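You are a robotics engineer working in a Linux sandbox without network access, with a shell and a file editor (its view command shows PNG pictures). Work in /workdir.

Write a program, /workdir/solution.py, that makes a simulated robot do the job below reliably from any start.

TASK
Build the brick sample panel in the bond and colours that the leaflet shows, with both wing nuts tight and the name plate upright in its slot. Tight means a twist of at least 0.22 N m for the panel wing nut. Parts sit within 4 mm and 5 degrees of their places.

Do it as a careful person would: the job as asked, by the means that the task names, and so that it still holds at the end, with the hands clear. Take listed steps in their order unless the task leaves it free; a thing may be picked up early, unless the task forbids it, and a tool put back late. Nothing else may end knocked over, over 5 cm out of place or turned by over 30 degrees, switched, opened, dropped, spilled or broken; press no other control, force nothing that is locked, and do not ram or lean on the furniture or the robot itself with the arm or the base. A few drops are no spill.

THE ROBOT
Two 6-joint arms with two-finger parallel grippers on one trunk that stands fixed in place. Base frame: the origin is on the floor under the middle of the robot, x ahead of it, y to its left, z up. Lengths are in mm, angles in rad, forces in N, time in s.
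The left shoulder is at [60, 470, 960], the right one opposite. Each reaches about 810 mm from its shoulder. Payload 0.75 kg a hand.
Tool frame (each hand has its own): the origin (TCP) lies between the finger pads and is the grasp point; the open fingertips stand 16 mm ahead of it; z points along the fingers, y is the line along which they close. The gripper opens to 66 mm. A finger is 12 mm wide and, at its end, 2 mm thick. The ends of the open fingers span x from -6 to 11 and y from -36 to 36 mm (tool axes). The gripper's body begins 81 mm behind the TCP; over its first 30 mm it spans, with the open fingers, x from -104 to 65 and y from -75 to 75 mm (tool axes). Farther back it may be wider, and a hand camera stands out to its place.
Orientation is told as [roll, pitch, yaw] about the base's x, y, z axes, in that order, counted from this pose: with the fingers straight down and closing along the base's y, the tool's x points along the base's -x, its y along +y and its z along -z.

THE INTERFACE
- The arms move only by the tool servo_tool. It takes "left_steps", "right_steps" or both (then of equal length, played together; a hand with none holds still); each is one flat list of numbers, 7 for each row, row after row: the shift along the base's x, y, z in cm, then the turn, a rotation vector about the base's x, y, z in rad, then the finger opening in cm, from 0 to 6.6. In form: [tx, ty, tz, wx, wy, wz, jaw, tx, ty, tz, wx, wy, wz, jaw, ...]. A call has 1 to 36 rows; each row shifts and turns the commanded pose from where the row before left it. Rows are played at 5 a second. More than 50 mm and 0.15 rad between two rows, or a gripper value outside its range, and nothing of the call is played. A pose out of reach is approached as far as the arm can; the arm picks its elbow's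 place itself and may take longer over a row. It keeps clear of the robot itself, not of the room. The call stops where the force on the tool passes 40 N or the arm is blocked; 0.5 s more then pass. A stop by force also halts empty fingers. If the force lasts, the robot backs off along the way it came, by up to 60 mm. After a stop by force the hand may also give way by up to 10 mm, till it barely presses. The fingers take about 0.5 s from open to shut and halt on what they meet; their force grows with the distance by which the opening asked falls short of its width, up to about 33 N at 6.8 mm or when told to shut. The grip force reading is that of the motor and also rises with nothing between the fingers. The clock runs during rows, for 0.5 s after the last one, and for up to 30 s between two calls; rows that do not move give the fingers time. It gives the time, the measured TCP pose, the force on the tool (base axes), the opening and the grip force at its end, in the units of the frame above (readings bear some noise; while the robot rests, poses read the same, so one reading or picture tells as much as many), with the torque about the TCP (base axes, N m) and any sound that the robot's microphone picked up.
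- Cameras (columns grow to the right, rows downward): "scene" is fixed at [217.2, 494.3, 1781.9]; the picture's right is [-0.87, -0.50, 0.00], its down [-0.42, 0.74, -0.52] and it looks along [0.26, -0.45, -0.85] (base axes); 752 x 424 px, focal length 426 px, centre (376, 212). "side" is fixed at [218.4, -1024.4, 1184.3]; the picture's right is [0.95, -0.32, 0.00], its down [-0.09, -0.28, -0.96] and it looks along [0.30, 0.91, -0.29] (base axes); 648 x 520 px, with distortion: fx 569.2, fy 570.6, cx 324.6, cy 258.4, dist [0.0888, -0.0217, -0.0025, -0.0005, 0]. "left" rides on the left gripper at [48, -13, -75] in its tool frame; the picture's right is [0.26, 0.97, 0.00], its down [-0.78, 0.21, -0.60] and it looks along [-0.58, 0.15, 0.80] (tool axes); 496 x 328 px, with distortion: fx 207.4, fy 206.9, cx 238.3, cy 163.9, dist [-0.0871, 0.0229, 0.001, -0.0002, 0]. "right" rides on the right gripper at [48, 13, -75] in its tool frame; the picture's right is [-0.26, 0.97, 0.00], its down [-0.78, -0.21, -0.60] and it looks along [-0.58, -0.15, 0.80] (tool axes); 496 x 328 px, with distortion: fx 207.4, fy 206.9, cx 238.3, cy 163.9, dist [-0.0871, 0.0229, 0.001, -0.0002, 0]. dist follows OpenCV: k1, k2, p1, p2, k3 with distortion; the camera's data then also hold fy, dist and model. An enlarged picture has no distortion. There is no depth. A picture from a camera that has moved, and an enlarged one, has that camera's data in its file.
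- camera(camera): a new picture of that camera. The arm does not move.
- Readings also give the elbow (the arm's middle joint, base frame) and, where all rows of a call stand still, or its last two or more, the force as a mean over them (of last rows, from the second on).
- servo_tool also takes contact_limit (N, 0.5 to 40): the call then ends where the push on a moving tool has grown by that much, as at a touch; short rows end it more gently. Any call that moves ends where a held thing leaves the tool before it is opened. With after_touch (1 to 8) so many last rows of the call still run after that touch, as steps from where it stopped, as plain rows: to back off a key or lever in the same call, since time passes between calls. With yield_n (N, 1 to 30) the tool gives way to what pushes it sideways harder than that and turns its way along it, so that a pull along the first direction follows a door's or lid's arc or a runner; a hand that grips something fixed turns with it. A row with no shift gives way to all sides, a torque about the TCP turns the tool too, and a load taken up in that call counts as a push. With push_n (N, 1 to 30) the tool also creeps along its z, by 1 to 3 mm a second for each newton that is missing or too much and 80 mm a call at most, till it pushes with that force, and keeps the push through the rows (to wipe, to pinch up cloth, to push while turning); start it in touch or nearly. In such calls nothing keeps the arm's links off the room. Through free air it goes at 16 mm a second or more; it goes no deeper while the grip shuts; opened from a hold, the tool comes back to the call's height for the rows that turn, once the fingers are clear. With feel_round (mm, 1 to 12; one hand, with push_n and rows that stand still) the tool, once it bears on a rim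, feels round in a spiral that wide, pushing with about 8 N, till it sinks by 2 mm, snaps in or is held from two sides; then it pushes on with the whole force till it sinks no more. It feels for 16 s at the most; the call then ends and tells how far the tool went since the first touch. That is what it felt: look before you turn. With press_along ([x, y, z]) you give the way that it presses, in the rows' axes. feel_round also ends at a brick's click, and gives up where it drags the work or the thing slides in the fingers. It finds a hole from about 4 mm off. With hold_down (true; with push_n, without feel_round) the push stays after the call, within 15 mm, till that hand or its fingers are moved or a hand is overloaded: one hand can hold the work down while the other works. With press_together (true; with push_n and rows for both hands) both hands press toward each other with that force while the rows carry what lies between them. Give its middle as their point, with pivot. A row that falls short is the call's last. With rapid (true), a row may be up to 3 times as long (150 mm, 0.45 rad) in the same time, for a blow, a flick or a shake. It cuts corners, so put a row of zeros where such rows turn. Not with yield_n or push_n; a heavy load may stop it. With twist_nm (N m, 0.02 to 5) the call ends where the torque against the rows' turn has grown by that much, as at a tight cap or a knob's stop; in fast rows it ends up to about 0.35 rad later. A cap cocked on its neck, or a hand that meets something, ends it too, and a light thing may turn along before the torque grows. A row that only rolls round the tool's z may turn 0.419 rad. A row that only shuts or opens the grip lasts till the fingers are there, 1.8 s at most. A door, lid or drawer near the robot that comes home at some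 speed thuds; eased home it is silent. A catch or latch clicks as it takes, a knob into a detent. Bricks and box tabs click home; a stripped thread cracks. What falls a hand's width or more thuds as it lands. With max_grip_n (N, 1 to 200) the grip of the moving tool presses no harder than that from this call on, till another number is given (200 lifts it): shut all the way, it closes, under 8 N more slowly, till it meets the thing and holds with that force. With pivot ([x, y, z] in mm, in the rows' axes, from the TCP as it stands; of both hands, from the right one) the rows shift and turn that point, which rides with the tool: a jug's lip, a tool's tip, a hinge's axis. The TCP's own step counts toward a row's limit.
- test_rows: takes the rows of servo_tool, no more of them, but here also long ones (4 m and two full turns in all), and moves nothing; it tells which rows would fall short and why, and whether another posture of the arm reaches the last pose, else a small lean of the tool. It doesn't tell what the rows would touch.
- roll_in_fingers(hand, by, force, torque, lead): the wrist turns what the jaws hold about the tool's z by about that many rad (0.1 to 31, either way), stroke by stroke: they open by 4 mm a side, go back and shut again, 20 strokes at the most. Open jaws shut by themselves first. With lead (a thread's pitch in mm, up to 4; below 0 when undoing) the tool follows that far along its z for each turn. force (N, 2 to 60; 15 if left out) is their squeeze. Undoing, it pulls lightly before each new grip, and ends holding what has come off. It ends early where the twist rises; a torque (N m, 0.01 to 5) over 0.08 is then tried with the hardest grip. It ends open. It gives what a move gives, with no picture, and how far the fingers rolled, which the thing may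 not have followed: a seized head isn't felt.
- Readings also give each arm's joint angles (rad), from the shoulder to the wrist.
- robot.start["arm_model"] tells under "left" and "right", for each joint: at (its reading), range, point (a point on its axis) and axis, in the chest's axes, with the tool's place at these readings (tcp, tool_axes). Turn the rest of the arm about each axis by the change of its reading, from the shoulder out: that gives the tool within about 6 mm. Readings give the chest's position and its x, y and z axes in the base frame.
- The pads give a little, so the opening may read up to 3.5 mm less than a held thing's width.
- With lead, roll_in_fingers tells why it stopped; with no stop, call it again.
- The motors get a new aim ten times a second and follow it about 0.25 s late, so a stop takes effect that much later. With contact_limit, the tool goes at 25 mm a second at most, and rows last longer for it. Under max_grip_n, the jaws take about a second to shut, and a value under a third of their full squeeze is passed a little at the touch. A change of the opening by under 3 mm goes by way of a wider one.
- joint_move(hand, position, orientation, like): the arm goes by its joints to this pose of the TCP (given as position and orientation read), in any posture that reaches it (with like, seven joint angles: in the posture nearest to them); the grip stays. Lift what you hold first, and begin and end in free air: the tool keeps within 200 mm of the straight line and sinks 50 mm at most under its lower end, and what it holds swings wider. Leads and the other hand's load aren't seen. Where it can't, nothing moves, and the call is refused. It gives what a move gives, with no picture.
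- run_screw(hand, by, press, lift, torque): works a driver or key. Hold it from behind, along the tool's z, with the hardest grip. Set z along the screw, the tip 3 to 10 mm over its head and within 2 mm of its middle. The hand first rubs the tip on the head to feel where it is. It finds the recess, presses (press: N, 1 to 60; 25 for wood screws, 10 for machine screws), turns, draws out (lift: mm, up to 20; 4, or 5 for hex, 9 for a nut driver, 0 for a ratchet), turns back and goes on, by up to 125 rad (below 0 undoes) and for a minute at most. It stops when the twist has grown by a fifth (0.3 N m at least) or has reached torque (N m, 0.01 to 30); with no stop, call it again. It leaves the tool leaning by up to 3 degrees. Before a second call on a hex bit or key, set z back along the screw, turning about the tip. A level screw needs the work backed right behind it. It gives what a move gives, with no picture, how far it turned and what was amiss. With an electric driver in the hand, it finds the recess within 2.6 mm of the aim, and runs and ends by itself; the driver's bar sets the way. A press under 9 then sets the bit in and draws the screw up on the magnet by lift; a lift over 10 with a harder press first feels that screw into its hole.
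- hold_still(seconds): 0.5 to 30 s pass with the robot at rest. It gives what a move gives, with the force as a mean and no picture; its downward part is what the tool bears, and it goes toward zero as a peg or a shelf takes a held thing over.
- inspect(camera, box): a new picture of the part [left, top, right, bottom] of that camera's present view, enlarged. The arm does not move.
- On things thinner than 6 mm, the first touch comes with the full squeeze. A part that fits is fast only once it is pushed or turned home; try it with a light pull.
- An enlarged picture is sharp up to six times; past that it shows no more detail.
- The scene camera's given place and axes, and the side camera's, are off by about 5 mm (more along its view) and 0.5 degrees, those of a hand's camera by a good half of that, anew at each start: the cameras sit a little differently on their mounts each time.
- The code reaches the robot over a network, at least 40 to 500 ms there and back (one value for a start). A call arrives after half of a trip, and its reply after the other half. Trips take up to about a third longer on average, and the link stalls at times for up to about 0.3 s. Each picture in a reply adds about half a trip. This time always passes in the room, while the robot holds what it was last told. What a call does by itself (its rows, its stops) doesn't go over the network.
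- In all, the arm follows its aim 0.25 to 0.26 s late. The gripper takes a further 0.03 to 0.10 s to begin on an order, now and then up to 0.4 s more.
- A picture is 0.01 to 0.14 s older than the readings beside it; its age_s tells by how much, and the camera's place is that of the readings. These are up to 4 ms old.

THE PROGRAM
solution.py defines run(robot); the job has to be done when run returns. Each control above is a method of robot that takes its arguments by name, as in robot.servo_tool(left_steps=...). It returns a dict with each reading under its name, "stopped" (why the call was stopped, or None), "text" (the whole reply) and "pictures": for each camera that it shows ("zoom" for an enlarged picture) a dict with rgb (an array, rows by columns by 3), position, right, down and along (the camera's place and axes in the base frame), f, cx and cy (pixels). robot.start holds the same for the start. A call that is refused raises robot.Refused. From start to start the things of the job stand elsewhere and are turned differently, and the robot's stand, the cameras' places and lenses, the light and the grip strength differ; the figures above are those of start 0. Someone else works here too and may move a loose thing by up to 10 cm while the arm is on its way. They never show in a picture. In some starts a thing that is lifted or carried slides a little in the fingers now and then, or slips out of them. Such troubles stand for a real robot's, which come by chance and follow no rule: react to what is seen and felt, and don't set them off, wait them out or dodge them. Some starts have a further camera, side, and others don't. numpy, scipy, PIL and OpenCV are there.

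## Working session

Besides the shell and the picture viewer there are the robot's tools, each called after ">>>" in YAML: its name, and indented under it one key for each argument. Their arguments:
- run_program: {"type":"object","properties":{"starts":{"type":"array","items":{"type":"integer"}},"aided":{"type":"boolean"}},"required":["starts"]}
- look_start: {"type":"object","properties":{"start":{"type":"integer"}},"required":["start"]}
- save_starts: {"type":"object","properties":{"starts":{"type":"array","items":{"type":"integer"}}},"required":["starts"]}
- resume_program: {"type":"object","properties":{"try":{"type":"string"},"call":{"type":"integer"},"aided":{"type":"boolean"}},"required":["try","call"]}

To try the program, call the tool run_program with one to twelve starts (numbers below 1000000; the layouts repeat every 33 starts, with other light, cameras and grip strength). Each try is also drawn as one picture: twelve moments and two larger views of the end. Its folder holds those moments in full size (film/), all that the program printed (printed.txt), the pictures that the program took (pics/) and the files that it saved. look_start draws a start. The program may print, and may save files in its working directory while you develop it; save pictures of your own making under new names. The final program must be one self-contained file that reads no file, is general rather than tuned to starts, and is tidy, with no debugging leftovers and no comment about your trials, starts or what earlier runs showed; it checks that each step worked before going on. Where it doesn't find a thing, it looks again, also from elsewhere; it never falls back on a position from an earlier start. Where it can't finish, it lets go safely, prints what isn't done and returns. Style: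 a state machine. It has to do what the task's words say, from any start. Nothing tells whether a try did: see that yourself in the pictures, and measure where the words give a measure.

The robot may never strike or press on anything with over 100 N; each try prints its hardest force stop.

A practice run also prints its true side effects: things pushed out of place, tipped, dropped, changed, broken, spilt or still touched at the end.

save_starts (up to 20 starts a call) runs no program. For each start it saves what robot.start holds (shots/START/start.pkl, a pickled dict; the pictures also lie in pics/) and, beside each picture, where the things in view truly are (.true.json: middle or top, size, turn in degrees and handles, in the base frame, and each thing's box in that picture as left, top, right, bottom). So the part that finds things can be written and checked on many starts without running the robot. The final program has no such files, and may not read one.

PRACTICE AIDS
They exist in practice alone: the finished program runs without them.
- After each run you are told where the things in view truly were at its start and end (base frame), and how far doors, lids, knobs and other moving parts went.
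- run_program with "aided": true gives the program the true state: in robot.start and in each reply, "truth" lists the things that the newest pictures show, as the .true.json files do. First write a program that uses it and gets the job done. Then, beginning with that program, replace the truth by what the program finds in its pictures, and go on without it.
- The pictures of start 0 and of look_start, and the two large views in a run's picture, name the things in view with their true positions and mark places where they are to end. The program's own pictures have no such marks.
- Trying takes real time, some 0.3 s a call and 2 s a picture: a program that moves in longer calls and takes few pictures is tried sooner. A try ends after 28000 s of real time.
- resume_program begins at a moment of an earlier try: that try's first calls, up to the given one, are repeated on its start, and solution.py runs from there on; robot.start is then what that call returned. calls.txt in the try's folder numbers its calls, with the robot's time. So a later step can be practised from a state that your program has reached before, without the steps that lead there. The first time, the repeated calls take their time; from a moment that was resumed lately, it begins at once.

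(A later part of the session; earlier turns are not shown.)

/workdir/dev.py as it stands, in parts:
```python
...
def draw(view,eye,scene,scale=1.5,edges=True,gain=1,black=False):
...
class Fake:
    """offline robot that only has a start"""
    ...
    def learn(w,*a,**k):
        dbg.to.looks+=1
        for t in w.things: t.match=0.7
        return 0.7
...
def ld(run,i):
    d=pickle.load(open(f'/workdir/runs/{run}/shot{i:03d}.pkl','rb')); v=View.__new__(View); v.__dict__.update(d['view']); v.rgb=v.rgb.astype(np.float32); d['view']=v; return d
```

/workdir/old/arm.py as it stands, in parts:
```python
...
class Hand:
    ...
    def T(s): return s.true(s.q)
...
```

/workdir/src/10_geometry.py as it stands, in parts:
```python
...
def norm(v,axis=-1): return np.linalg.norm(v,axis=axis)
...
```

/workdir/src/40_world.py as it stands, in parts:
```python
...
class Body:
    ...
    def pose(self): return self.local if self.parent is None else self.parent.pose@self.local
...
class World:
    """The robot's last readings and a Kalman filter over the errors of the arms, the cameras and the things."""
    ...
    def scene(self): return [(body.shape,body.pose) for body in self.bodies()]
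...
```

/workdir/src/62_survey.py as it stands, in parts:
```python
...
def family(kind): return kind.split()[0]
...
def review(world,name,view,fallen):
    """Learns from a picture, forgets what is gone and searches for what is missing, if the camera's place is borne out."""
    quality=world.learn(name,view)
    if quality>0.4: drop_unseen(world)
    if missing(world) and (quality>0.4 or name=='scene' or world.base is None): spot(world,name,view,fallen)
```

```bash
cd /workdir; cat src/70_slips.py src/72_rails.py src/76_nuts.py src/80_steps.py; cat dev.py; cat t5.py; cat lg
```

```text
# Laying a slip. The panel is too far away to set one down upright: it lands leaning, with its near lower edge
# against the near lip, and the near finger then stands it up.
SLIP_DEPTH,SLIP_JAW,RAISING_JAW,HOVER=15.,34.,28.,66.
def leaning(seat,lean,x,y=0.,z=0.):
    """A slip's pose when it leans toward the robot and has its near lower edge at x, y, z from its seat."""
    return seat@frame(ry(-lean),(x,y,z))@frame(p=SLIP_THICK/2*EX)
def raising(seat,grip,lean,more):
    """Tool poses and openings with which the near fingertip stands a leaning slip up, while the tool leans more."""
    corner=np.array([TIP_X0 if grip[2,0]>0 else TIP_X1,0,TIP_Z]); _,y,z=apply(grip,corner); poses=[]
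    parts=np.array([0,0.1,0.25,0.45,0.65,0.85,1]); jaws=np.interp(parts,[0,0.45],[SLIP_THICK+1,RAISING_JAW])
    for part,jaw in zip(parts,jaws):
        R=(leaning(seat,lean+more*part,0)@grip)[:3,:3]; height=z+(SLIP_HEIGHT-12-z)*part
        point=apply(leaning(seat,lean*(1-part)+2*DEG*part,-10.5),[-SLIP_THICK/2,y,height])
        poses.append(tool_with(R,corner-np.sign(grip[0,1])*jaw/2*EY,point))
    return poses,jaws
def way_to_lay(hand,seat,grip):
    """The least lean at which a slip in this grip can be landed, the lean for coming in, and the tool's further lean."""
    def clear(lean,heights): return hand.room_at([leaning(seat,lean,-9,0,z)@grip for z in heights],SLIP_THICK+4)>5
    def stands(lean,more):
        steps,_=raising(seat,grip,lean,more)
        return hand.room_at([steps[3],steps[-1],back(steps[-1],35)],SLIP_JAW)>4
    for lean in np.arange(12,49,2)*DEG:
        if clear(lean,[0]) and clear(lean-DEG,[0]):
            high=next((lean+extra for extra in np.arange(0,25,2)*DEG if all(clear(lean+extra*part,[HOVER*part]) for part in (1,0.65,0.3))),None)
            more=next((more for more in np.arange(0,17,4)*DEG if stands(lean,more)),None)
            if high is not None and more is not None: return lean,high,more
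    return None
def slip_grips(hand,most=70):
    return [top_grip(SLIP_HEIGHT,SLIP_DEPTH,-hand.side*tilt,-hand.side*camera_side) for tilt in np.arange(0,most+1,10)*DEG for camera_side in (1,-1)]
def grips_to_lay(hand,seat):
    """Grips in which a slip can be laid on its seat, the best first, and the least lean that they need."""
    rated=[]
    for number,grip in enumerate(slip_grips(hand,50)):
        way=way_to_lay(hand,seat,grip)
        if way: rated.append((np.dot(way,[1,0.2,0.2])+0.12*abs(grip[1,2])+4*DEG*(number%2),number,way[0],grip))
    return [grip for *_,grip in sorted(rated)],min([lean for _,_,lean,_ in rated],default=np.inf)
def course_floor(course): return CHANNEL_FLOOR+course*(SLIP_HEIGHT+WEB)

class SlipStep(Step):
    """A course is laid from the left; each slip is slid against the one before it, and the last comes down along its rod."""
    def __init__(self,world,course,number):
        kinds=COURSES[course]; lengths=[2*shape_of(kind).high[1] for kind in kinds]
        super().__init__(world,kinds[number],f'the {kinds[number]} slip {number+1} of course {course+1}')
        self.z,self.last=course_floor(course),number==len(kinds)-1; self.grip=self.way=None
        self.y,self.toward,self.aside=ROD_Y-4-sum(lengths[:number])-lengths[number]/2,1,4+2*number
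        if self.last: self.y,self.toward,self.aside=4-ROD_Y+lengths[number]/2,-1,-2
    def seat(self): return self.world.base.pose@place(0,self.y,self.z)
    def fetch(self):
        things=loose(self.world,self.kind); options=[]
        for hand in self.world.hands.values():
            grips,lean=grips_to_lay(hand,self.seat()); at_hand=any(thing.pose[1,3]*hand.side>0 for thing in things)
            options.append((lean-8*DEG*at_hand,hand.side,hand,grips)); dbg.say(hand.name,'lean',lean/DEG)
        *_,self.hand,grips=min(options)
        self.part=fetch(self.hand,things,grips,slip_grips)
    def plan(self):
        self.grip=inverse(self.part.local); self.way=way_to_lay(self.hand,self.seat(),self.grip)
        if self.way is None: raise Trouble(f'the {self.kind} slip cannot be laid in this grip')
        dbg.say('lean',np.array(self.way)/DEG)
    def at(self,x,y,z):
        """The tool's pose when the slip's near lower edge is at x, z from the seat and y beyond it."""
        return leaning(self.seat(),np.interp(z,[0,HOVER],self.way[:2]),x,self.toward*y,z)@inverse(self.part.local)
    def edge(self):
        """The x, y and z of both ends of the slip's near lower edge."""
        ends=[[-SLIP_THICK/2,y,0] for y in (self.part.shape.low[1],self.part.shape.high[1])]
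        return apply(inverse(self.seat())@self.part.pose,ends).T
    def look(self):
        self.world.look(self.hand.other.name,apply(self.seat(),[-15,0,40]),1.2*FULL); self.world.look(self.hand.name)
    def watch(self,poses):
        middle,end=apply(self.seat(),[-15,0,40]),self.part.shape.high[1]
        points=middle+[[0,y,z] for y in (-end,0,end) for z in (0,60)]
        watch(self.hand.other,points,middle+[-190,-170*self.hand.side,150],room_needed(self.hand,poses))
    def fit(self):
        hand=self.hand; self.plan(); self.watch([self.at(-6,0,z) for z in (0,72,140)])
        hand.travel(self.at(-8,-max(self.aside,3),HOVER+4)); self.part.loosen(pad_doubt(inverse(self.part.local),2,1.5)); self.look(); dbg.true(self.part,'hover')
        self.plan(); self.enter(); hand.move(self.at(-8,-self.aside,9),step=15,touch=True)
        self.look(); dbg.true(self.part,'low'); dbg.say('edge',self.edge()); self.land(); self.stand_up()
    def enter(self):
        """Lowers the slip beside its neighbour; the last of a course has to find its gap."""
        hand=self.hand
        for attempt in range(4):
            hand.settle(self.at(-8,-max(self.aside,1),HOVER),tolerance=1.2,tries=2)
            if not self.last: return
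            hand.move(*(self.at(-8,attempt-self.aside,z) for z in (HOVER-2,SLIP_HEIGHT-18)),step=9,touch=True)
            self.part.loosen(pad_doubt(inverse(self.part.local),1,1.5)); self.world.look(hand.other.name); dbg.say('gap',self.edge())
            if self.edge()[2].max()<SLIP_HEIGHT-7: return
        raise Trouble(f'the {self.kind} slip does not go into its gap')
    def land(self):
        """Sets the near lower edge down in the channel and draws it against the near lip."""
        depth,pull,way_in=4,11,[self.at(-8,3,7)]
        for _ in range(4):
            self.hand.move(*way_in,self.at(-9,2,1-depth),self.at(-pull,2,-depth),step=4,touch=True)
            x,_,z=self.edge(); dbg.say('landed',self.edge(),depth,pull); dbg.snap(self.world,self.hand.other.name,middle_of(self.part),250); dbg.true(self.part)
            if z.mean()<1.7 and x.max()<-9: return
            if z.mean()<1.7: pull,way_in=pull+1.2,[]
            elif x.min()<-11.5: pull,way_in=pull-1,[self.at(-7,2,4)]
            else: depth,way_in=depth+3,[]
    def stand_up(self):
        hand=self.hand; lean,_,more=self.way; steps,_=raising(self.seat(),inverse(self.part.local),lean,more)
        let_go(hand,self.seat(),doubt_of((2,1.5,1),(0.3,6,0.4)),self.world.base)
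        here=hand.pose; ahead=shifted(here,2*here[:3,1]*np.sign(here[0,1]))
        hand.play([hand.joints_for(T) for T in (here,here,ahead,ahead)],[0,24,24,24],touch=True)
        hand.play([hand.joints_for(T) for T in steps[2:]],[RAISING_JAW+1]*5,touch=True)
        hand.move(back(hand.pose,35),step=15,jaw=SLIP_JAW)
    def check(self):
        self.look(); shift,turn=self.misfit(); dbg.true(self.part,'stood'); dbg.say('rel',shift,turn/DEG,self.part.match)
        return (np.abs(shift)<[2.5,3,1.8]).all() and norm(turn)<3.5*DEG and (self.last or shift[1]>-1.8)
    def mend(self):
        """The far finger tips the slip back between the fingers, and it is lifted a little and landed anew."""
        hand,slip,seat,grip=self.hand,self.part,self.seat(),self.grip; along=self.misfit()[0][1]; lean,_,more=self.way
        behind=tool_with((leaning(seat,lean+more,0)@grip)[:3,:3],FINGERTIP+np.sign(grip[0,1])*21*EY,apply(slip.pose,[17,0,50]))
        held=leaning(seat,lean+4*DEG,-9.5,along); deep=back(held@grip,-7); self.watch([behind,back(behind,60)])
        hand.travel(back(behind,25),42,ignore=[slip]); hand.settle(back(behind,25),tolerance=1.5,tries=2); hand.move(behind,step=10)
        poses=between(behind,deep,4,1); hand.play([hand.joints_for(T) for T in poses],np.linspace(40,24,len(poses)),touch=True)
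        hand.move(held@grip,step=4,touch=True); slip.put(hand.pose@inverse(grip),doubt_of(1,1)); shut_on(hand,slip,grip)
        slip.loosen(pad_doubt(grip,2,1.5)); hand.move(self.at(-7,-2,12)); self.look(); dbg.true(slip,'again'); self.land(); self.stand_up()
# Threading a rail. One hand lifts it from the table, the other takes it over from the front, with
# a level tool, sets one hole after the other on its rod and lets it down.
RAIL_HEIGHT=WEB+2*LIP
HOLES=np.array([[0,ROD_Y,LIP],[0,-ROD_Y,LIP]])
ROD_TIPS=np.array([[0,ROD_Y,ROD_TOP],[0,-ROD_Y,ROD_TOP]])
def rail_grips(hand,places):
    """Grips from above, at these distances from the middle toward the hand's side."""
    return [top_grip(RAIL_HEIGHT,RAIL_HEIGHT-1-5.4*np.sin(tilt),-hand.side*tilt,-hand.side*camera_side,along*hand.side)
        for along in places for tilt in np.array([30,40,45,20,10])*DEG for camera_side in (1,-1)]
def front_grip(hand,depth):
    return tool_with(pointing(-20*DEG*hand.side,np.pi/2,hand.side*np.pi/2),FINGERTIP,np.array([depth-RAIL_WIDTH/2,-2*hand.side,RAIL_HEIGHT/2]))
def over_rods(base,offsets):
    """A rail's pose when its left and right holes lie at these offsets from the rods' tips."""
    left,right=ROD_TIPS+offsets; y=unit(left-right)
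    return base.pose@tool_with(axes(EZ-y*y[2],y),HOLES[0],left)
def hole_offsets(base,rail): return apply(inverse(base.pose)@rail.pose,HOLES)-ROD_TIPS
def thread(hand,seat,deep):
    """Puts the held rail on the rods, the far hole first, and lets it drop on its seat; deep tells of a grip over its whole width."""
    world,rail,watcher=hand.world,hand.held,hand.other; far=int(hand.side>0); tips=apply(world.base.pose,ROD_TIPS)
    def offsets(at_far,at_near): return np.outer(np.roll([at_far,at_near],far),EZ)
    def at(offsets): return over_rods(world.base,offsets)@inverse(held)
    def look(both):
        world.look(watcher.name,tips[far],130)
        if both: world.look('scene',tips[1-far],150)
        dbg.say('holes',hole_offsets(world.base,rail))
    held=rail.local; lowest=(inverse(world.base.pose)@seat())[2,3]+LIP-ROD_TOP+(40 if deep else 13)
    watch(watcher,tips,tips[far]+[-150,70*watcher.side,70],room_needed(hand,[hand.pose]+[shifted(at(offsets(10,24)),[x,0,0]) for x in (0,-60,-120)]))
    hand.travel(at(offsets(25,39))); rail.loosen(pad_doubt(inverse(held),1.5,1))
    for _ in range(2):
        look(True); held=rail.local; hand.settle(at(offsets(6,20)),apply(held,HOLES),0.8,3)
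    for hole,aim in ((far,offsets(-7,9)),(1-far,np.maximum(offsets(-12,-9),lowest))):
        for _ in range(6):
            hand.move(at(aim),step=4,turn=0.02,touch=True); rail.loosen(doubt_of(0.3,(1,0.4,0.2))); look(hole!=far)
            seen=hole_offsets(world.base,rail)[hole]
            if seen[2]<-3: break
            aim[hole,:2]-=seen[:2]*[1,hole==far]
        else: raise Trouble('a hole of the rail does not go on its rod')
    hand.move(at(offsets(lowest,lowest)),step=12,touch=True); dbg.state(hand,'low'); dbg.true(rail)
    let_go(hand,seat(),doubt_of((1,1,3),(0.6,2,0.2)),world.base); hand.send([hand.aim]*4,np.linspace(18,52 if deep else 19,4))
    here=shifted(hand.pose,-10*deep*EZ); hand.move(back(here,28),back(here,50),step=7,touch=True)

class RailStep(Step):
    def __init__(self,world,course):
        super().__init__(world,'rail',f'the rail on course {course+1}')
        self.z,self.deep=course_floor(course)+SLIP_HEIGHT-LIP,course<len(COURSES)-1
    def seat(self): return self.world.base.pose@place(0,0,self.z)
    def fetch(self):
        self.hand=self.world.hands['right' if self.seat()[1,3]<0 else 'left']; giver=self.hand.other
        nearest=sorted(loose(self.world,'rail'),key=lambda rail:rail.pose[0,3])[:1]
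        self.part=fetch(giver,nearest,rail_grips(giver,[40]),lambda hand:rail_grips(hand,[0,25,50,70]))
        hand_over(giver,place(480,20*self.hand.side,960),front_grip(self.hand,RAIL_WIDTH+2 if self.deep else 11))
    def fit(self): thread(self.hand,self.seat,self.deep)
    def check(self):
        self.world.look(self.hand.other.name); self.world.look(self.hand.name)
        shift,turn=self.misfit(); dbg.true(self.part,'seated'); dbg.say('rel',shift,turn/DEG,self.part.match)
        return norm(shift)<3.5 and norm(turn)<4*DEG
# A wing nut. No wrist gets above the rods, so a level hand swings round the rod, a quarter turn at a time,
# with the wings in turn along its fingers and across them.
SWING_LEAN,SWING,SWING_JAW=87*DEG,45*DEG,58.
def bend_wrist(hand,way,jaw):
    """Takes the wrist through its straight posture, in the free air near the hand's home."""
    if hand.wrist!=way:
        q=np.array([0.25,-0.25,2.05,0,0.3*hand.wrist,0]); hand.travel(hand.pose_at(q),jaw)
        hand.play(list(np.linspace(hand.q,hand.q*[1,1,1,1,-1,1],5)[1:]))
    if hand.wrist!=way: raise Trouble(f'the {hand.name} wrist does not bend over')
def rod_foot(hand): return apply(hand.world.base.pose,[0,hand.side*ROD_Y,0])
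def facing(hand):
    d=rod_foot(hand)-shoulder(hand.side); return np.arctan2(d[1],d[0])
def at_wings(hand,swing,height):
    """The level tool round a nut whose underside is at this height."""
    return tool_with(pointing(facing(hand)+swing,SWING_LEAN),[FINGERTIP[0],0,-2],np.r_[rod_foot(hand)[:2],height+20])
# The steps of the job, in the leaflet's order
def panel_steps(world):
    return [step for course,kinds in enumerate(COURSES) for step in [SlipStep(world,course,number) for number in range(len(kinds))]+[RailStep(world,course)]]
import lib,pickle,time,glob,json,os,traceback
from lib import *
np.set_printoptions(precision=2,suppress=True,linewidth=220)
def f1(a,n=1): return '['+' '.join(f'{v:.{n}f}' for v in np.ravel(a))+']'
class Log:
    def __init__(s,n=0,pics=True): s.f=open('log.txt','w'); s.n=n; s.k=0; s.rec=[]; s.truth=None; s.t=0; s.pics=pics; s.t0=time.time(); s.pic=None; s.w=None
    def say(s,*a): print(f'#{s.n} {s.t:.0f}s',*[f1(x) if isinstance(x,np.ndarray) else round(x,2) if isinstance(x,float) else x for x in a],file=s.f,flush=True)
    def called(s,w,c,a,r):
        s.n+=1; s.t=r.get('time',s.t); s.w=w
        if r.get('truth'): s.truth=r['truth']
        for p in r.get('pictures',{}).values(): s.pic=p
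        extra=[l for l in r['text'].split('\n') if not l.startswith(('time','left_','right_','chest','pictures','truth','left joints','right joints','taken','stops so')) and 'an f, cx' not in l]
        if extra: s.say('TEXT',str(extra)[:260])
    def keep(s,w,name,view,tag=''):
        d=dict(view=view.__dict__|{'rgb':view.rgb.astype(np.uint8)},cam=name,tag=tag,eye=w.cameras[name].pose,scene=[(b.kind,b.pose) for b in w.bodies()],truth=s.truth,
            r={a:b for a,b in w.readings.items() if a not in('pictures','text','arm_model','truth')},n=s.n,load={h:w.hands[h].load for h in SIDE})
        pickle.dump(d,open(f'shot{s.k:03d}.pkl','wb')); s.k+=1; return s.k-1
    def learnt(s,w,name,view,start,quality,n,size):
        k=s.keep(w,name,view); now=w.mean; B=[w.hands[h] for h in SIDE if h==name]+[t for t in w.things if t.parent in w.hands.values()]
        after=[b.pose for b in B]; w.mean=start; before=[b.pose for b in B]; w.mean=now
        s.say('look',k,name,f'q{quality:.2f} n{n} x{size:.1f}',*[f"{getattr(b,'kind','hand')}{f1(difference(a,c)[:3])}{f1(difference(a,c)[3:]/DEG)}"+(f' m{b.match:.2f}' if getattr(b,'match',None) is not None else '') for b,a,c in zip(B,before,after)])
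    def played(s,h,start,qs,direction,touch,why):
        s.rec.append(dict(h=h.name,start=start,goal=qs[-1],q=h.q,aim=h.aim,d=direction,touch=touch,why=why,load=h.load,n=len(qs),F=h.reading('force'),M=h.reading('wrist_torque'),lag=h.lag.copy()))
    def snap(s,w,name,at=None,span=None,tag=''): s.say('snap',s.keep(w,name,w.picture(name,None if at is None else np.array(at,float),span),tag),name,tag)
    def state(s,h,tag=''): s.say(tag,h.name,h.pose[:3,3],'q',f1(h.q,2),'F',f1(h.reading('force')),'M',f1(h.reading('wrist_torque'),2),'gap',h.gap,h.reading('gripper_force'))
    def true(s,thing,tag=''):
        c=apply(thing.pose,(thing.shape.low+thing.shape.high)/2); name={'full':'brick slip','half':'half brick slip','rail':'joint rail','plate':'name plate','nut':'panel wing nut'}[thing.kind.split()[0]]
        t=min([t for t in s.truth or [] if t['name']==name],key=lambda t:norm(t['centre']-c),default=None)
        s.say(tag,thing.kind,'est',c,f'yaw {yaw_of(thing.pose)/DEG:.1f} tilt {tilt_of(thing.pose)/DEG:.1f}',*(('| true',f1(t['centre'],0),wrap(t['yaw']+90,180),t['tilt']) if t and norm(t['centre']-c)<120 else ()))
    def mark(s,obj,tag=''):
        w=getattr(obj,'world',obj); keep=w.robot,w.readings; w.robot=None; w.readings={a:b for a,b in w.readings.items() if a!='pictures'}
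        pickle.dump(obj,open(f'state{s.n:04d}.pkl','wb')); w.robot,w.readings=keep; s.say('MARK',tag,f'real {time.time()-s.t0:.0f}s')
    def rated(s,*a): pass
    def close(s): pickle.dump(s.rec,open('rec.pkl','wb'))
def restore(robot,run,n):
    obj=pickle.load(open(glob.glob(f'/workdir/runs/{run}*/state{n:04d}.pkl')[0],'rb')); w=getattr(obj,'world',obj); w.robot=robot
    if 'left_position' in robot.start: w.readings=robot.start
    dbg.to.n=n; return obj
def session(robot,f):
    dbg.to=Log(); dbg.to.truth=robot.start.get('truth')
    try: f(robot)
    except Exception: dbg.say(traceback.format_exc()[-900:]); dbg.to.w and dbg.mark(dbg.to.w,'crash')
    finally: dbg.close()
def populate(w,truth,doubt=1.0):
    pl=[t for t in truth if t['name']=='name plate'][0]['centre']; B=place(pl[0]-20,pl[1]-335,740)
    w.base=w.add('base',B,lying(0.3,0.03)); w.table.parent,w.table.offset=w.base,np.eye(4); w.add('leaflet',place(35,-290,0),lying(15,2),w.base); rank={}
    for t in sorted(truth,key=lambda t:t['centre'][0]):
        T=place(*t['centre'][:2],740,wrap(np.radians(t['yaw']+90),np.pi)); left=t['centre'][1]>0; d=lying(0.4*doubt,0.35*doubt)
        if t['name']=='brick slip':
            k=rank[left]=rank.get(left,-1)+1; w.add('full '+(['buff','brown','brown'],['brown','red','brown'])[left][k],T,d)
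        if t['name']=='half brick slip': w.add('half '+('red' if left else 'buff'),T,d)
        if t['name']=='joint rail': w.add('rail',T,d)
        if t['name']=='name plate': w.add('holder',T,d); w.add('plate',shifted(T,5*EZ),d)
        if t['name']=='panel wing nut': w.add('nut',T,d)
def begin(robot):
    w=World(robot); populate(w,robot.start['truth'])
    for h in w.hands.values(): w.learn(h.name,w.lenses[h.name],h.fingers)
    for n in w.lenses: w.learn(n,w.lenses[n])
    for h in w.hands.values(): h.take_over()
    return w,w.hands['left'],w.hands['right']
def last(k=-1): return sorted(glob.glob('/workdir/runs/*'))[k]
def rundir(run): return last() if run=='-' else glob.glob(f'/workdir/runs/{run}*')[0]
def load(run,i):
    d=pickle.load(open(f'{rundir(run)}/shot{i:03d}.pkl','rb')); v=View.__new__(View); v.__dict__.update(d['view']); v.rgb=v.rgb.astype(np.float32); d['view']=v; return d
def draw(view,eye,scene,scale=1.5,edges=True,gain=1,black=False):
    im=cv2.resize(np.clip(view.rgb[:,:,::-1]*gain,0,255).astype(np.uint8),None,fx=scale,fy=scale,interpolation=cv2.INTER_CUBIC if scale>1 else cv2.INTER_AREA)
    if edges:
        p=Pieces(view,eye,scene,range(len(scene)))
        if len(p):
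            for n,h,k in zip(p.middle,p.half,matches(*p.steps(4,3))):
                a,b=[tuple((((view.pixel(n+s*h*0.6)+0.5)*scale-0.5)*16).astype(int)) for s in (-1,1)]
                cv2.line(im,a,b,(0,255,0) if k>0.25 else (255,0,255),1,cv2.LINE_AA,4)
    if black:
        px=np.mgrid[2:view.size[0]:6,2:view.size[1]:6].reshape(2,-1).T; k=cast(scene,eye[:3,3],view.rays(eye,px))[1]
        for kind,col in (('black',(0,128,255)),('paper',(255,128,0))):
            for q in px[k==PAINT[kind]]: cv2.circle(im,tuple((q*scale).astype(int)),1,col,-1)
    return im
class Fake:
    """offline robot that only has a start"""
    def __init__(s,n): s.start=pickle.load(open(f'/workdir/shots/{n}/start.pkl','rb')); s.truth=[]; seen=set(); [ (s.truth.append(t),seen.add(str(t['centre']))) for f in sorted(glob.glob(f'/workdir/shots/{n}/pics/*.true.json')) for t in json.load(open(f))['things'] if str(t['centre']) not in seen]

def offline(quiet=False):
    """no robot: the joints go where they are told, and what is believed is true"""
    class Off(Log):
        def __init__(s): s.n=0; s.t=0; s.truth=None; s.rec=[]; s.w=None; s.looks=0
        def say(s,*a):
            if not quiet: print(f'{s.t:.0f}s',*[f1(x) if isinstance(x,np.ndarray) else round(x,2) if isinstance(x,float) else x for x in a])
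        def mark(s,*a): pass
        def snap(s,*a,**k): pass
        def true(s,*a): pass
        def state(s,*a): pass
        def close(s): pass
    dbg.to=Off()
    def send(h,aims,jaws,**o):
        r=h.world.readings=dict(h.world.readings); dbg.to.t+=0.7+0.2*len(h.rows(aims,jaws)); r['time']+=1; h.aim,h.jaw=aims[-1],jaws[-1]; gap=h.jaw; dbg.to.w=h.world
        for t in h.world.things:
            if t.kind.split()[0] in MASS:
                T=inverse(t.pose)@h.pose; line=apply(T,FINGERTIP-4*EZ+np.arange(-35,35,0.25)[:,None]*EY)
                inside=((line>t.shape.low)&(line<t.shape.high)).all(1)
                if inside[90:190].any(): gap=max(gap,inside.sum()/4,20 if t.kind[:4]=='half' else 0)
        r[h.name+'_finger_gap']=gap
    def play(h,qs,jaw=None,touch=False,**o):
        aims=list(qs); h.aim=h.q; h.world.readings=dict(h.world.readings); h.world.readings[h.name+'_joint angles']=np.insert(qs[-1],2,0)
        return send(h,aims,np.broadcast_to(h.jaw if jaw is None else jaw,len(qs)))
    def learn(w,*a,**k):
        dbg.to.looks+=1
        for t in w.things: t.match=0.7
        return 0.7
    def locate(w,thing,poses,doubt,views): thing.put(poses[0],doubt,thing.parent); thing.match=0.7
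    World.locate=locate
    Hand.come_to_rest=lambda h:None
    Hand.send,Hand.play,Hand.take_over,World.learn,World.picture=send,play,lambda h:None,learn,lambda *a,**k:None
def fake_world(n):
    r=Fake(n); w=World(r); populate(w,r.truth); return w,w.hands['left'],w.hands['right']

def ld(run,i):
    d=pickle.load(open(f'/workdir/runs/{run}/shot{i:03d}.pkl','rb')); v=View.__new__(View); v.__dict__.update(d['view']); v.rgb=v.rgb.astype(np.float32); d['view']=v; return d
from dev import *
import sys
from mont import mont
class Q:
    def __getattr__(s,k): return lambda *a,**k:None
    def say(s,*a):
        if a[0]!='found' or s.v: print('    ',*[f1(x) if isinstance(x,np.ndarray) else round(x,2) if isinstance(x,float) else x for x in a])
    def learnt(s,w,name,view,start,q,n,x): print(f'    {name} q{q:.2f} n{n} x{x:.1f} lowest',[f'{t.kind}{t.match:.2f}' for t in sorted([t for t in w.things if t.match is not None],key=lambda t:t.match)[:3]])
dbg.to=Q()
for n in map(int,sys.argv[1:]):
    run=f'042_start{n}'; w=World(Fake(n)); t0=time.time(); ref=ld(run,8)['scene']; print('start',n); ims=[]
    for i in (0,1): d=ld(run,i); w.readings=d['r']; w.learn(d['cam'],d['view'],w.hands[d['cam']].fingers)
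    for h in w.hands.values(): h.jaw=0
    for i in (2,4,5,6,7):
        d=ld(run,i); w.readings=d['r']; dbg.to.v=i>2; review(w,d['cam'],d['view'],False)
        E=[]
        for t in w.things:
            c=[(norm(T[:2,3]-t.pose[:2,3]),k,T) for k,T in ref if family(k)==family(t.kind) and k not in('table','platform','leaflet')]
            if c and not (t.kind=='nut' and t.pose[1,3]>0):
                e,k,T=min(c,key=lambda c:c[0]); E.append(t.pose[:2,3]-T[:2,3])
                if k!=t.kind or e>25: print('  WRONG',t.kind,t.pose[:3,3],k,e)
        E=np.array(E); print(f'  {i} missing',dict(missing(w)),'mean',f1(E.mean(0)),'spread',f1(E.std(0)),'max',f1(np.abs(E-E.mean(0)).max(0)),'sd',f1(np.sqrt(np.diag(w.cov)[w.base.slot][:2])),f'{time.time()-t0:.0f}s',flush=True)
        if i>2: ims.append(draw(d['view'],w.cameras[d['cam']].pose,w.scene(),1)[::-1,::-1])
    mont(ims,f'v/m{n}.png',4)
#!/bin/bash
d=$(ls -d /workdir/runs/* | tail -${2:-1} | head -1); echo $d; grep -vE "${1:-^$}" $d/log.txt | cut -c1-${3:-210}
```

```bash
cd /workdir; cat lib.py; cat solution.py; cat t1.py; cat off.py; cat show.py; cat mont.py; cat runs/042_start5/solution.py; ls runs/042_start5 | head -40; ls runs | tr '\n' ' '
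```

```text
"""development loader: all parts of src in one namespace, with the logging hooks"""
import glob as _g
class _Quiet:
    def __getattr__(self,k): return lambda *a,**k: None
class _Dbg:
    to=_Quiet()
    def __getattr__(self,k): return getattr(self.to,k)
dbg=_Dbg()
for _f in sorted(_g.glob('/workdir/src/*.py')): exec(compile(open(_f).read(),_f,'exec'),globals())
import sys; sys.path.insert(0,'/workdir')
from dev import *
def run(robot): session(robot,test)
def test(robot):
    w,L,R=begin(robot); step=panel_steps(w)[1]; step.fetch(); step.plan(); h=step.hand
    def rep(tag): dbg.say(tag,chain(h.side,h.q)[0][:3,3],'aim',chain(h.side,h.aim)[0][:3,3],'aim-q',f1(h.aim-h.q,3),'q',f1(h.reading('joint angles'),3),'F',f1(h.reading('force')))
    def wait(n=4):
        for _ in range(n): w.call('hold_still',seconds=0.5); rep('   wait')
    for rows in (1,1,4):
        h.travel(step.at(-8,0,HOVER+50)); h.move(step.at(-8,0,HOVER+14)); rep('arrived'); wait(2)
        for k in range(2):
            T=shifted(step.at(-8,0,HOVER+14),[0,-1,3+3*k]); q=h.joints_for(T)
            if rows==1: h.move(T)
            else:
                aims,_=h.aims([q]); h.send(list(np.linspace(h.aim,aims[-1],5)[1:]),[0]*4)
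            rep(f'moved {rows}'); dbg.say(w.readings['text'].replace('\n',' | ')[:100]); wait()
from dev import *
import sys,io,contextlib
route=Hand.route
def timed(h,goal,*a):
    t=time.time(); r=route(h,goal,*a)
    if time.time()-t>1 or r is None: print('ROUTE',h.name,f'{time.time()-t:.1f}s',r and len(r),f1(h.pose[:3,3],0),f1(h.q),'->',f1(h.pose_at(goal)[:3,3],0),f1(goal),'rooms',f1([h.clearance(*a)(q) for q in (h.q,goal)]))
    return r
Hand.route=timed
for n in map(int,sys.argv[1:]):
    offline(); w,L,R=fake_world(n); t0=time.time(); out=io.StringIO(); err=''
    with contextlib.redirect_stdout(out):
        try:
            for step in panel_steps(w): print('STEP',step.name); step.fetch(); step.fit()
        except Trouble as e: err=f'{step.name}: {e}'; print(traceback.format_exc()[-700:])
    open(f'v/off{n}.txt','w').write(out.getvalue()); lines=out.getvalue().split('\n')
    print(n,w.base.pose[:2,3],f'{dbg.to.t:.0f}s cpu {time.time()-t0:.0f}','picks',sum(' pick ' in l for l in lines),'skews',[l.split()[-1] for l in lines if ' pick ' in l and not l.endswith(' 0.0')],'leans',[int(float(l.split()[2][1:])+.5) for l in lines if 's lean' in l][::2]+[0 for _ in ()],err,flush=True)
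"""runs solution.test offline: off.py start"""
import sys,re
from dev import *
offline(); src=open('solution.py').read()
src=re.sub(r"    def rep\(tag\):\n.*\n.*\n","    def rep(tag): dbg.say(tag); return -8,0\n",src); g={}; exec(src,g); r=Fake(int(sys.argv[1])); r.start=dict(r.start,truth=r.truth)
if 'restore(' in src: r.start={}
g['test'](r)
"""show.py run idx cols scale [flags: e edges, b black, g gain, f flip hand pictures] [out]"""
import sys
from dev import *
from mont import mont
a=sys.argv; fl=a[5] if len(a)>5 else ''
N=len(glob.glob(rundir(a[1])+"/shot*.pkl")); idx=range(N) if a[2]=="all" else eval(a[2]); ims=[]
for i in idx:
    c=load(a[1],i); v=c['view']; im=draw(v,c['eye'],[(shape_of(k),T) for k,T in c['scene']],float(a[4])*(1 if c['cam'] in SIDE else 496/v.size[0]),'e' in fl,min(2.5,130/v.rgb.mean()) if 'g' in fl else 1,'b' in fl)
    if c['cam'] in SIDE and c['eye'][2,1]>0.3: im=im[::-1,::-1].copy()
    cv2.putText(im,f"{i} {c['cam']} {c['tag']}",(3,14),0,0.5,(0,255,255),1); ims.append(im[:int(340*float(a[4]))] if 0 else im)
mont(ims,a[6] if len(a)>6 else 'v/a.png',int(a[3]))
import sys, cv2, numpy as np
def mont(files, out, cols=2, scale=1.0, rot=False, label=True):
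    ims=[]
    for f in files:
        im=cv2.imread(f) if isinstance(f,str) else f
        if rot: im=im[::-1,::-1].copy()
        if scale!=1: im=cv2.resize(im,None,fx=scale,fy=scale,interpolation=cv2.INTER_CUBIC if scale>1 else cv2.INTER_AREA)
        if label and isinstance(f,str): cv2.putText(im,f.split('/')[-1][:-4],(3,12),0,0.45,(0,255,255),1)
        ims.append(im)
    h=max(i.shape[0] for i in ims); w=max(i.shape[1] for i in ims)
    rows=(len(ims)+cols-1)//cols
    M=np.zeros((rows*h,cols*w,3),np.uint8)
    for k,i in enumerate(ims):
        M[k//cols*h:k//cols*h+i.shape[0],k%cols*w:k%cols*w+i.shape[1]]=i
    cv2.imwrite(out,M)
if __name__=='__main__':
    a=sys.argv
    mont(a[5:],a[1],int(a[2]),float(a[3]),a[4]=='r')
import sys; sys.path.insert(0,'/workdir')
from dev import *
def run(robot): session(robot,test)
def test(robot):
    w=World(robot); truth=[]
    for h in w.hands.values(): w.learn(h.name,w.lenses[h.name],h.fingers); h.take_over()
    L,R=w.hands.values()
    for h in (R,L): h.travel(parked(h),0)
    dbg.mark(w,'parked')
    dbg.keep(w,'scene',w.mosaic(list(itertools.product((320,820),(-570,520),(740,800))),1.3),'mosaic')
    dbg.snap(w,'scene',tag='whole'); truth=list(robot.start['truth']); seen=[]
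    for h,spots in ((L,[(480,300),(660,300)]),(R,[(500,-420),(560,-100)])):
        for x,y in spots:
            c=np.array([x,y,760.]); h.travel(viewpoint(h,c+[[a,b,0] for a in (-150,0,150) for b in (-110,110)],[min(x-130,420),y*0.9,1150],[]),0); dbg.snap(w,h.name,tag='over')
        if h is L: h.travel(home(h))
    populate(w,truth)
    for i,n in ((1,'scene'),(5,'right')): pass
    w.look('scene'); w.look('right'); w.look('left'); dbg.mark(w,'known')
    for step in panel_steps(w)[:2]:
        dbg.say('STEP',step.name); step.fetch(); step.fit(); ok=step.check()
        if not ok: step.mend(); ok=step.check()
        if not ok: return
    w.look('scene')
calls.txt
film
film.png
log.txt
pics
printed.txt
rec.pkl
shot000.pkl
shot001.pkl
shot002.pkl
shot003.pkl
shot004.pkl
shot005.pkl
shot006.pkl
shot007.pkl
shot008.pkl
shot009.pkl
shot010.pkl
shot011.pkl
shot012.pkl
shot013.pkl
shot014.pkl
shot015.pkl
shot016.pkl
shot017.pkl
shot018.pkl
shot019.pkl
shot020.pkl
shot021.pkl
shot022.pkl
shot023.pkl
shot024.pkl
shot025.pkl
shot026.pkl
shot027.pkl
shot028.pkl
shot029.pkl
shot030.pkl
solution.py
state0004.pkl
002_start1 003_start0 005_start0 006_start0 006_start2 007_start0 008_start0 009_start2 010_start2 011_start2 012_start2 013_start2 014_start2 015_start2 016_start0 017_start0 018_start0 019_start0 020_start0 021_start0 022_start0 023_start0 024_start0 025_start0 026_start2 027_start0 028_start0 029_start0 030_start0 031_start0 032_start0 033_start0 034_start0 035_start2 036_start2 037_start0 038_start0 039_start0 040_start0 041_start0 042_start1 042_start11 042_start12 042_start14 042_start17 042_start4 042_start5 042_start6 042_start8 042_start9 043_start14 
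```

```bash
cd /workdir; cat runs/036*/solution.py; cat sol_panel.py
```

```text
import sys; sys.path.insert(0,'/workdir')
from dev import *
def run(robot): session(robot,test)
def test(robot):
    w=restore(robot,'013',74); L,R=w.hands['left'],w.hands['right']; h=R
    for a in (L,R): a.lag=np.tile([0.,1.,1.,1.],(6,1)); a.lag_cov=np.tile(np.diag([0.002,0.2,0.3,0.2])**2,(6,1,1))
    nut=h.held; p=nut.pose; let_go(h,p,doubt_of(1,(1,1,10)),w.base); h.rest(); h.grip(40); h.move(back(h.pose,45))
    def truth():
        t=[t for t in dbg.truth or [] if 'nut' in t['name']]; return t[0] if t else dict(yaw=0,centre=[0,0,1024])
    def rep(tag):
        nut.put(place(*rod_foot(h)[:2],nut.pose[2,3],(truth()['yaw']+90)*DEG),doubt_of((0.2,0.2,1),(0.3,0.3,40 if 0 else 3)),w.base); dbg.snap(w,'left',middle_of(nut),70,tag)
        nut.put(place(*rod_foot(h)[:2],nut.pose[2,3],(truth()['yaw']+90)*DEG),doubt_of((0.2,0.2,1),(0.3,0.3,3)),w.base); w.look('right'); dbg.true(nut,tag)
    bend_wrist(h,-1,SWING_JAW); dbg.state(h,'bent'); z=p[2,3]
    h.travel(back(at_wings(h,0,z+5),60),SWING_JAW); rep('before'); h.move(at_wings(h,0,z)); rep('in'); h.settle(at_wings(h,0,z)); dbg.mark(w,'in')
    def arc(a,b,dz=0): return [at_wings(h,s,z+dz) for s in np.linspace(a,b,int(abs(b-a)/0.12)+2)[1:]]
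    now=0
    for stroke in range(9):
        start=wrap(truth()['yaw']*DEG-facing(h)-25*DEG,np.pi/2)+25*DEG; start=min(start,SWING)
        h.play([h.joints_for(T) for T in arc(now,start)],SWING_JAW); dbg.say('miss',difference(at_wings(h,start,z),h.pose)[:3])
        h.grip(0); dbg.state(h,f'shut at {start/DEG:.0f}')
        why=h.play([h.joints_for(T) for T in arc(start,-SWING,-2)],touch=True); now=-SWING; dbg.state(h,why); dbg.say('miss',difference(at_wings(h,now,z),h.pose)*[1,1,1,57,57,57])
        h.grip(SWING_JAW); rep(f'stroke {stroke}'); z=nut.pose[2,3]
import sys; sys.path.insert(0,'/workdir')
from dev import *
def run(robot): session(robot,test)
def test(robot):
    w=restore(robot,'037',144)
    for step in panel_steps(w)[5:]:
        dbg.say('STEP',step.name); step.fetch(); dbg.mark(w,'fetched'); step.fit(); dbg.mark(w,'fitted')
        t=[t for t in w.things if t.parent is w.base and t.kind==step.kind]
        t=min(t,key=lambda t:norm(t.pose[:3,3]-step.seat()[:3,3])); d=difference(step.seat(),t.pose)
        if norm(d[:3])>4.5 or norm(d[3:])>5*DEG: return
```

View /workdir/start0/pics/000_scene.png

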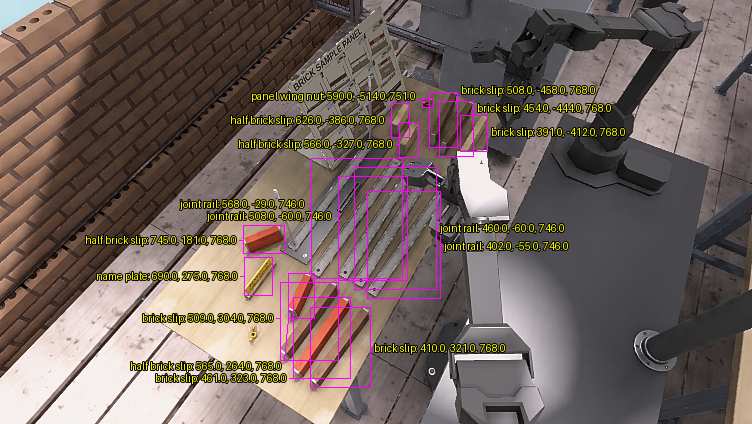

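```bash
cd /workdir; export OMP_NUM_THREADS=1; (python3 t5.py 5 > v/t5_5.txt 2>&1 &) ; python3 t5.py 14 > v/t5_14.txt 2>&1; sleep 3; cat v/t5_5.txt v/t5_14.txt
```

```text
start 5
    left q0.72 n33 x2.0 lowest []
    right q0.72 n33 x1.8 lowest []
    scene q0.00 n0 x0.0 lowest []
    scene q0.58 n1311 x0.7 lowest ['rail0.46', 'half buff0.49', 'full brown0.50']
  2 missing {} mean [-6.1 0.9] spread [1.5 6.6] max [2.5 19.8] sd [7.6 6.1] 43s
    left q0.67 n317 x1.7 lowest ['full brown0.42', 'holder0.45', 'half red0.51']
  4 missing {} mean [-1.8 1.7] spread [0.8 6.6] max [2.7 19.8] sd [4.2 4.8] 43s
    left q0.67 n291 x1.6 lowest ['holder0.49', 'half red0.55', 'rail0.58']
  5 missing {} mean [-1.2 2.2] spread [0.8 6.5] max [3.0 19.6] sd [3.6 4.3] 44s
    right q0.49 n297 x1.3 lowest ['leaflet0.33', 'full brown0.33', 'full buff0.38']
  6 missing {} mean [-2.4 0.7] spread [0.8 6.5] max [3.0 19.6] sd [3.0 3.8] 44s
    right q0.55 n404 x2.4 lowest ['leaflet0.36', 'full brown0.36', 'half buff0.37']
  7 missing {} mean [-3.2 -2.2] spread [0.9 6.5] max [2.5 19.5] sd [2.8 3.0] 45s
start 14
    left q0.77 n33 x2.2 lowest []
    right q0.68 n28 x1.8 lowest []
    scene q0.00 n0 x0.0 lowest []
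    scene q0.54 n1358 x1.8 lowest ['holder0.28', 'plate0.35', 'rail0.41']
  WRONG rail [346.88  61.02 740.  ] rail 84.32917462272225
  2 missing {} mean [-7.8 10.2] spread [0.6 18.1] max [1.1 73.9] sd [6.8 6.2] 38s
    left q0.57 n346 x2.0 lowest ['full brown0.29', 'plate0.34', 'holder0.40']
  WRONG rail [351.42  56.09 740.  ] rail 79.13877494918921
  4 missing {} mean [-3.2 5.8] spread [1.1 17.9] max [2.0 73.3] sd [4.9 4.7] 39s
    left q0.54 n304 x1.9 lowest ['plate0.28', 'holder0.30', 'base0.44']
  WRONG rail [351.6   55.82 740.  ] rail 78.86755352746943
  5 missing {} mean [-3.1 5.3] spread [0.7 18.0] max [1.4 73.6] sd [4.3 3.8] 40s
    right q0.50 n298 x1.8 lowest ['full brown0.15', 'full buff0.30', 'full brown0.35']
     gone ('full brown', '0.15')
  WRONG rail [351.26  55.64 740.  ] rail 78.70254501101395
  6 missing {'full brown': 1} mean [-3.5 5.3] spread [0.5 18.5] max [1.0 73.4] sd [2.9 3.2] 48s
    right q0.54 n367 x1.8 lowest ['full brown0.33', 'half buff0.40', 'half buff0.45']
     found full brown [854.6 35.7 740.0] -1.19 6.18
    right q0.51 n21 x0.1 lowest ['full brown0.51']
  WRONG rail [350.45  56.53 740.  ] rail 79.62340782840684
  WRONG full brown [854.72  35.74 740.01] full brown 489.50662009037165
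  7 missing {} mean [17.0 -11.4] spread [88.7 73.5] max [365.6 293.9] sd [2.7 2.8] 53s
```

```bash
cd /workdir; cat > t8.py <<'EOF'
from dev import *
import sys
from mont import mont
n=int(sys.argv[1]); run=f'042_start{n}'; w=World(Fake(n))
for i in (0,1): d=ld(run,i); w.readings=d['r']; w.learn(d['cam'],d['view'],w.hands[d['cam']].fingers)
for h in w.hands.values(): h.jaw=0
d=ld(run,2); w.readings=d['r']; review(w,'scene',d['view'],False); ref=ld(run,8)['scene']
for t in w.things:
    c=[(norm(T[:2,3]-t.pose[:2,3]),k,T) for k,T in ref if family(k)==family(t.kind)]
    if c: e,k,T=min(c,key=lambda c:c[0]); print(t.kind,t.pose[:2,3],T[:2,3],t.match)
cv2.imwrite(f'v/s{n}.png',draw(d['view'],w.cameras['scene'].pose,w.scene(),1.3))
pickle.dump(w.scene(),open(f'v/s{n}.pkl','wb')) if 0 else None
EOF
export OMP_NUM_THREADS=1; (python3 t8.py 5 > v/t8_5.txt 2>&1 &) ; python3 t8.py 14 > v/t8_14.txt 2>&1; sleep 8; cat v/t8_5.txt v/t8_14.txt
```

```text
platform [0. 0.] [0. 0.] None
table [614.25  -8.78] [620.02  -9.99] None
base [614.25  -8.78] [620.02  -9.99] 0.5685943057348938
leaflet [ 639.81 -315.32] [ 655.02 -299.99] 0.541999249250747
rail [521.83 -22.02] [527.93 -22.99] 0.6061262767696545
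rail [459.8  -30.56] [466.03 -31.99] 0.6019415373345262
rail [405.51  14.77] [412.  14.] 0.6394872368074236
rail [342.74  21.24] [350.04   1.  ] 0.4554482790801877
full buff [ 353.23 -388.54] [ 357.95 -388.02] 0.5622304506144161
full brown [345.16 343.13] [353.   341.99] 0.7587570361686952
full red [401.89 391.27] [409.99 390.  ] 0.7448379050419628
full brown [461.57 344.65] [469.93 343.99] 0.6863236674470096
full brown [ 469.09 -402.33] [ 473.11 -401.99] 0.5745677257002638
full brown [ 427.3  -385.12] [ 432.   -384.99] 0.4990537981931341
half red [529.7  304.27] [536.99 302.99] 0.743583457998799
half buff [ 533.9  -316.59] [ 538.93 -317.  ] 0.5155054685477662
half buff [ 592.35 -331.26] [ 596.99 -332.01] 0.48748469434864233
half red [589.38 279.11] [593.98 298.  ] 0.5502990896552665
holder [632.69 328.17] [640.06 325.  ] 0.4993461893306149
plate [632.65 328.18] [640.01 325.  ] 0.707117643354814
nut [665.26 294.71] [ 547. -470.] 0.5899596887331122
nut [ 543.4  -469.84] [ 547. -470.] 0.5275085155352325
platform [0. 0.] [0. 0.] None
table [612.15  -4.73] [620.07 -10.  ] None
base [612.15  -4.73] [620.07 -10.  ] 0.4349682771764623
leaflet [ 652.71 -297.11] [ 655.07 -300.  ] 0.5698272827572118
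rail [456.59  -8.77] [464.92 -14.  ] 0.5470787511809108
rail [528.41   9.6 ] [536.89   4.99] 0.568531102410366
rail [398.36  -8.73] [407.05 -13.02] 0.582350205512623
rail [346.88  61.02] [354.   -23.01] 0.4050289096716423
full red [407.29 399.49] [415.02 394.01] 0.8082132722631218
full brown [326.55 391.83] [334.98 386.99] 0.6638099509467398
full brown [464.45 345.98] [472.05 340.99] 0.6658003920240589
full brown [ 412.49 -366.17] [ 420.07 -372.  ] 0.5703249940668756
full brown [ 462.12 -358.78] [ 470.03 -365.  ] 0.5468695191289294
full buff [ 349.31 -371.62] [ 356.95 -378.99] 0.4490979152787569
half red [512.3 307.1] [519.99 302.01] 0.7813908008534821
half red [567.27 325.99] [574.99 321.  ] 0.7962763442587042
half buff [ 570.18 -319.26] [ 577.97 -324.01] 0.4812011303467307
half buff [ 509.3  -337.41] [ 517.94 -339.  ] 0.4237205813125135
holder [633.27 336.68] [640.04 325.01] 0.27843177379174194
plate [633.22 336.67] [639.97 325.01] 0.35021320628929914
nut [ 516.8  -426.77] [ 525.01 -431.98] 0.6743534218687333
nut [521.79 426.7 ] [ 525.01 -431.98] 0.5092923842452519
```

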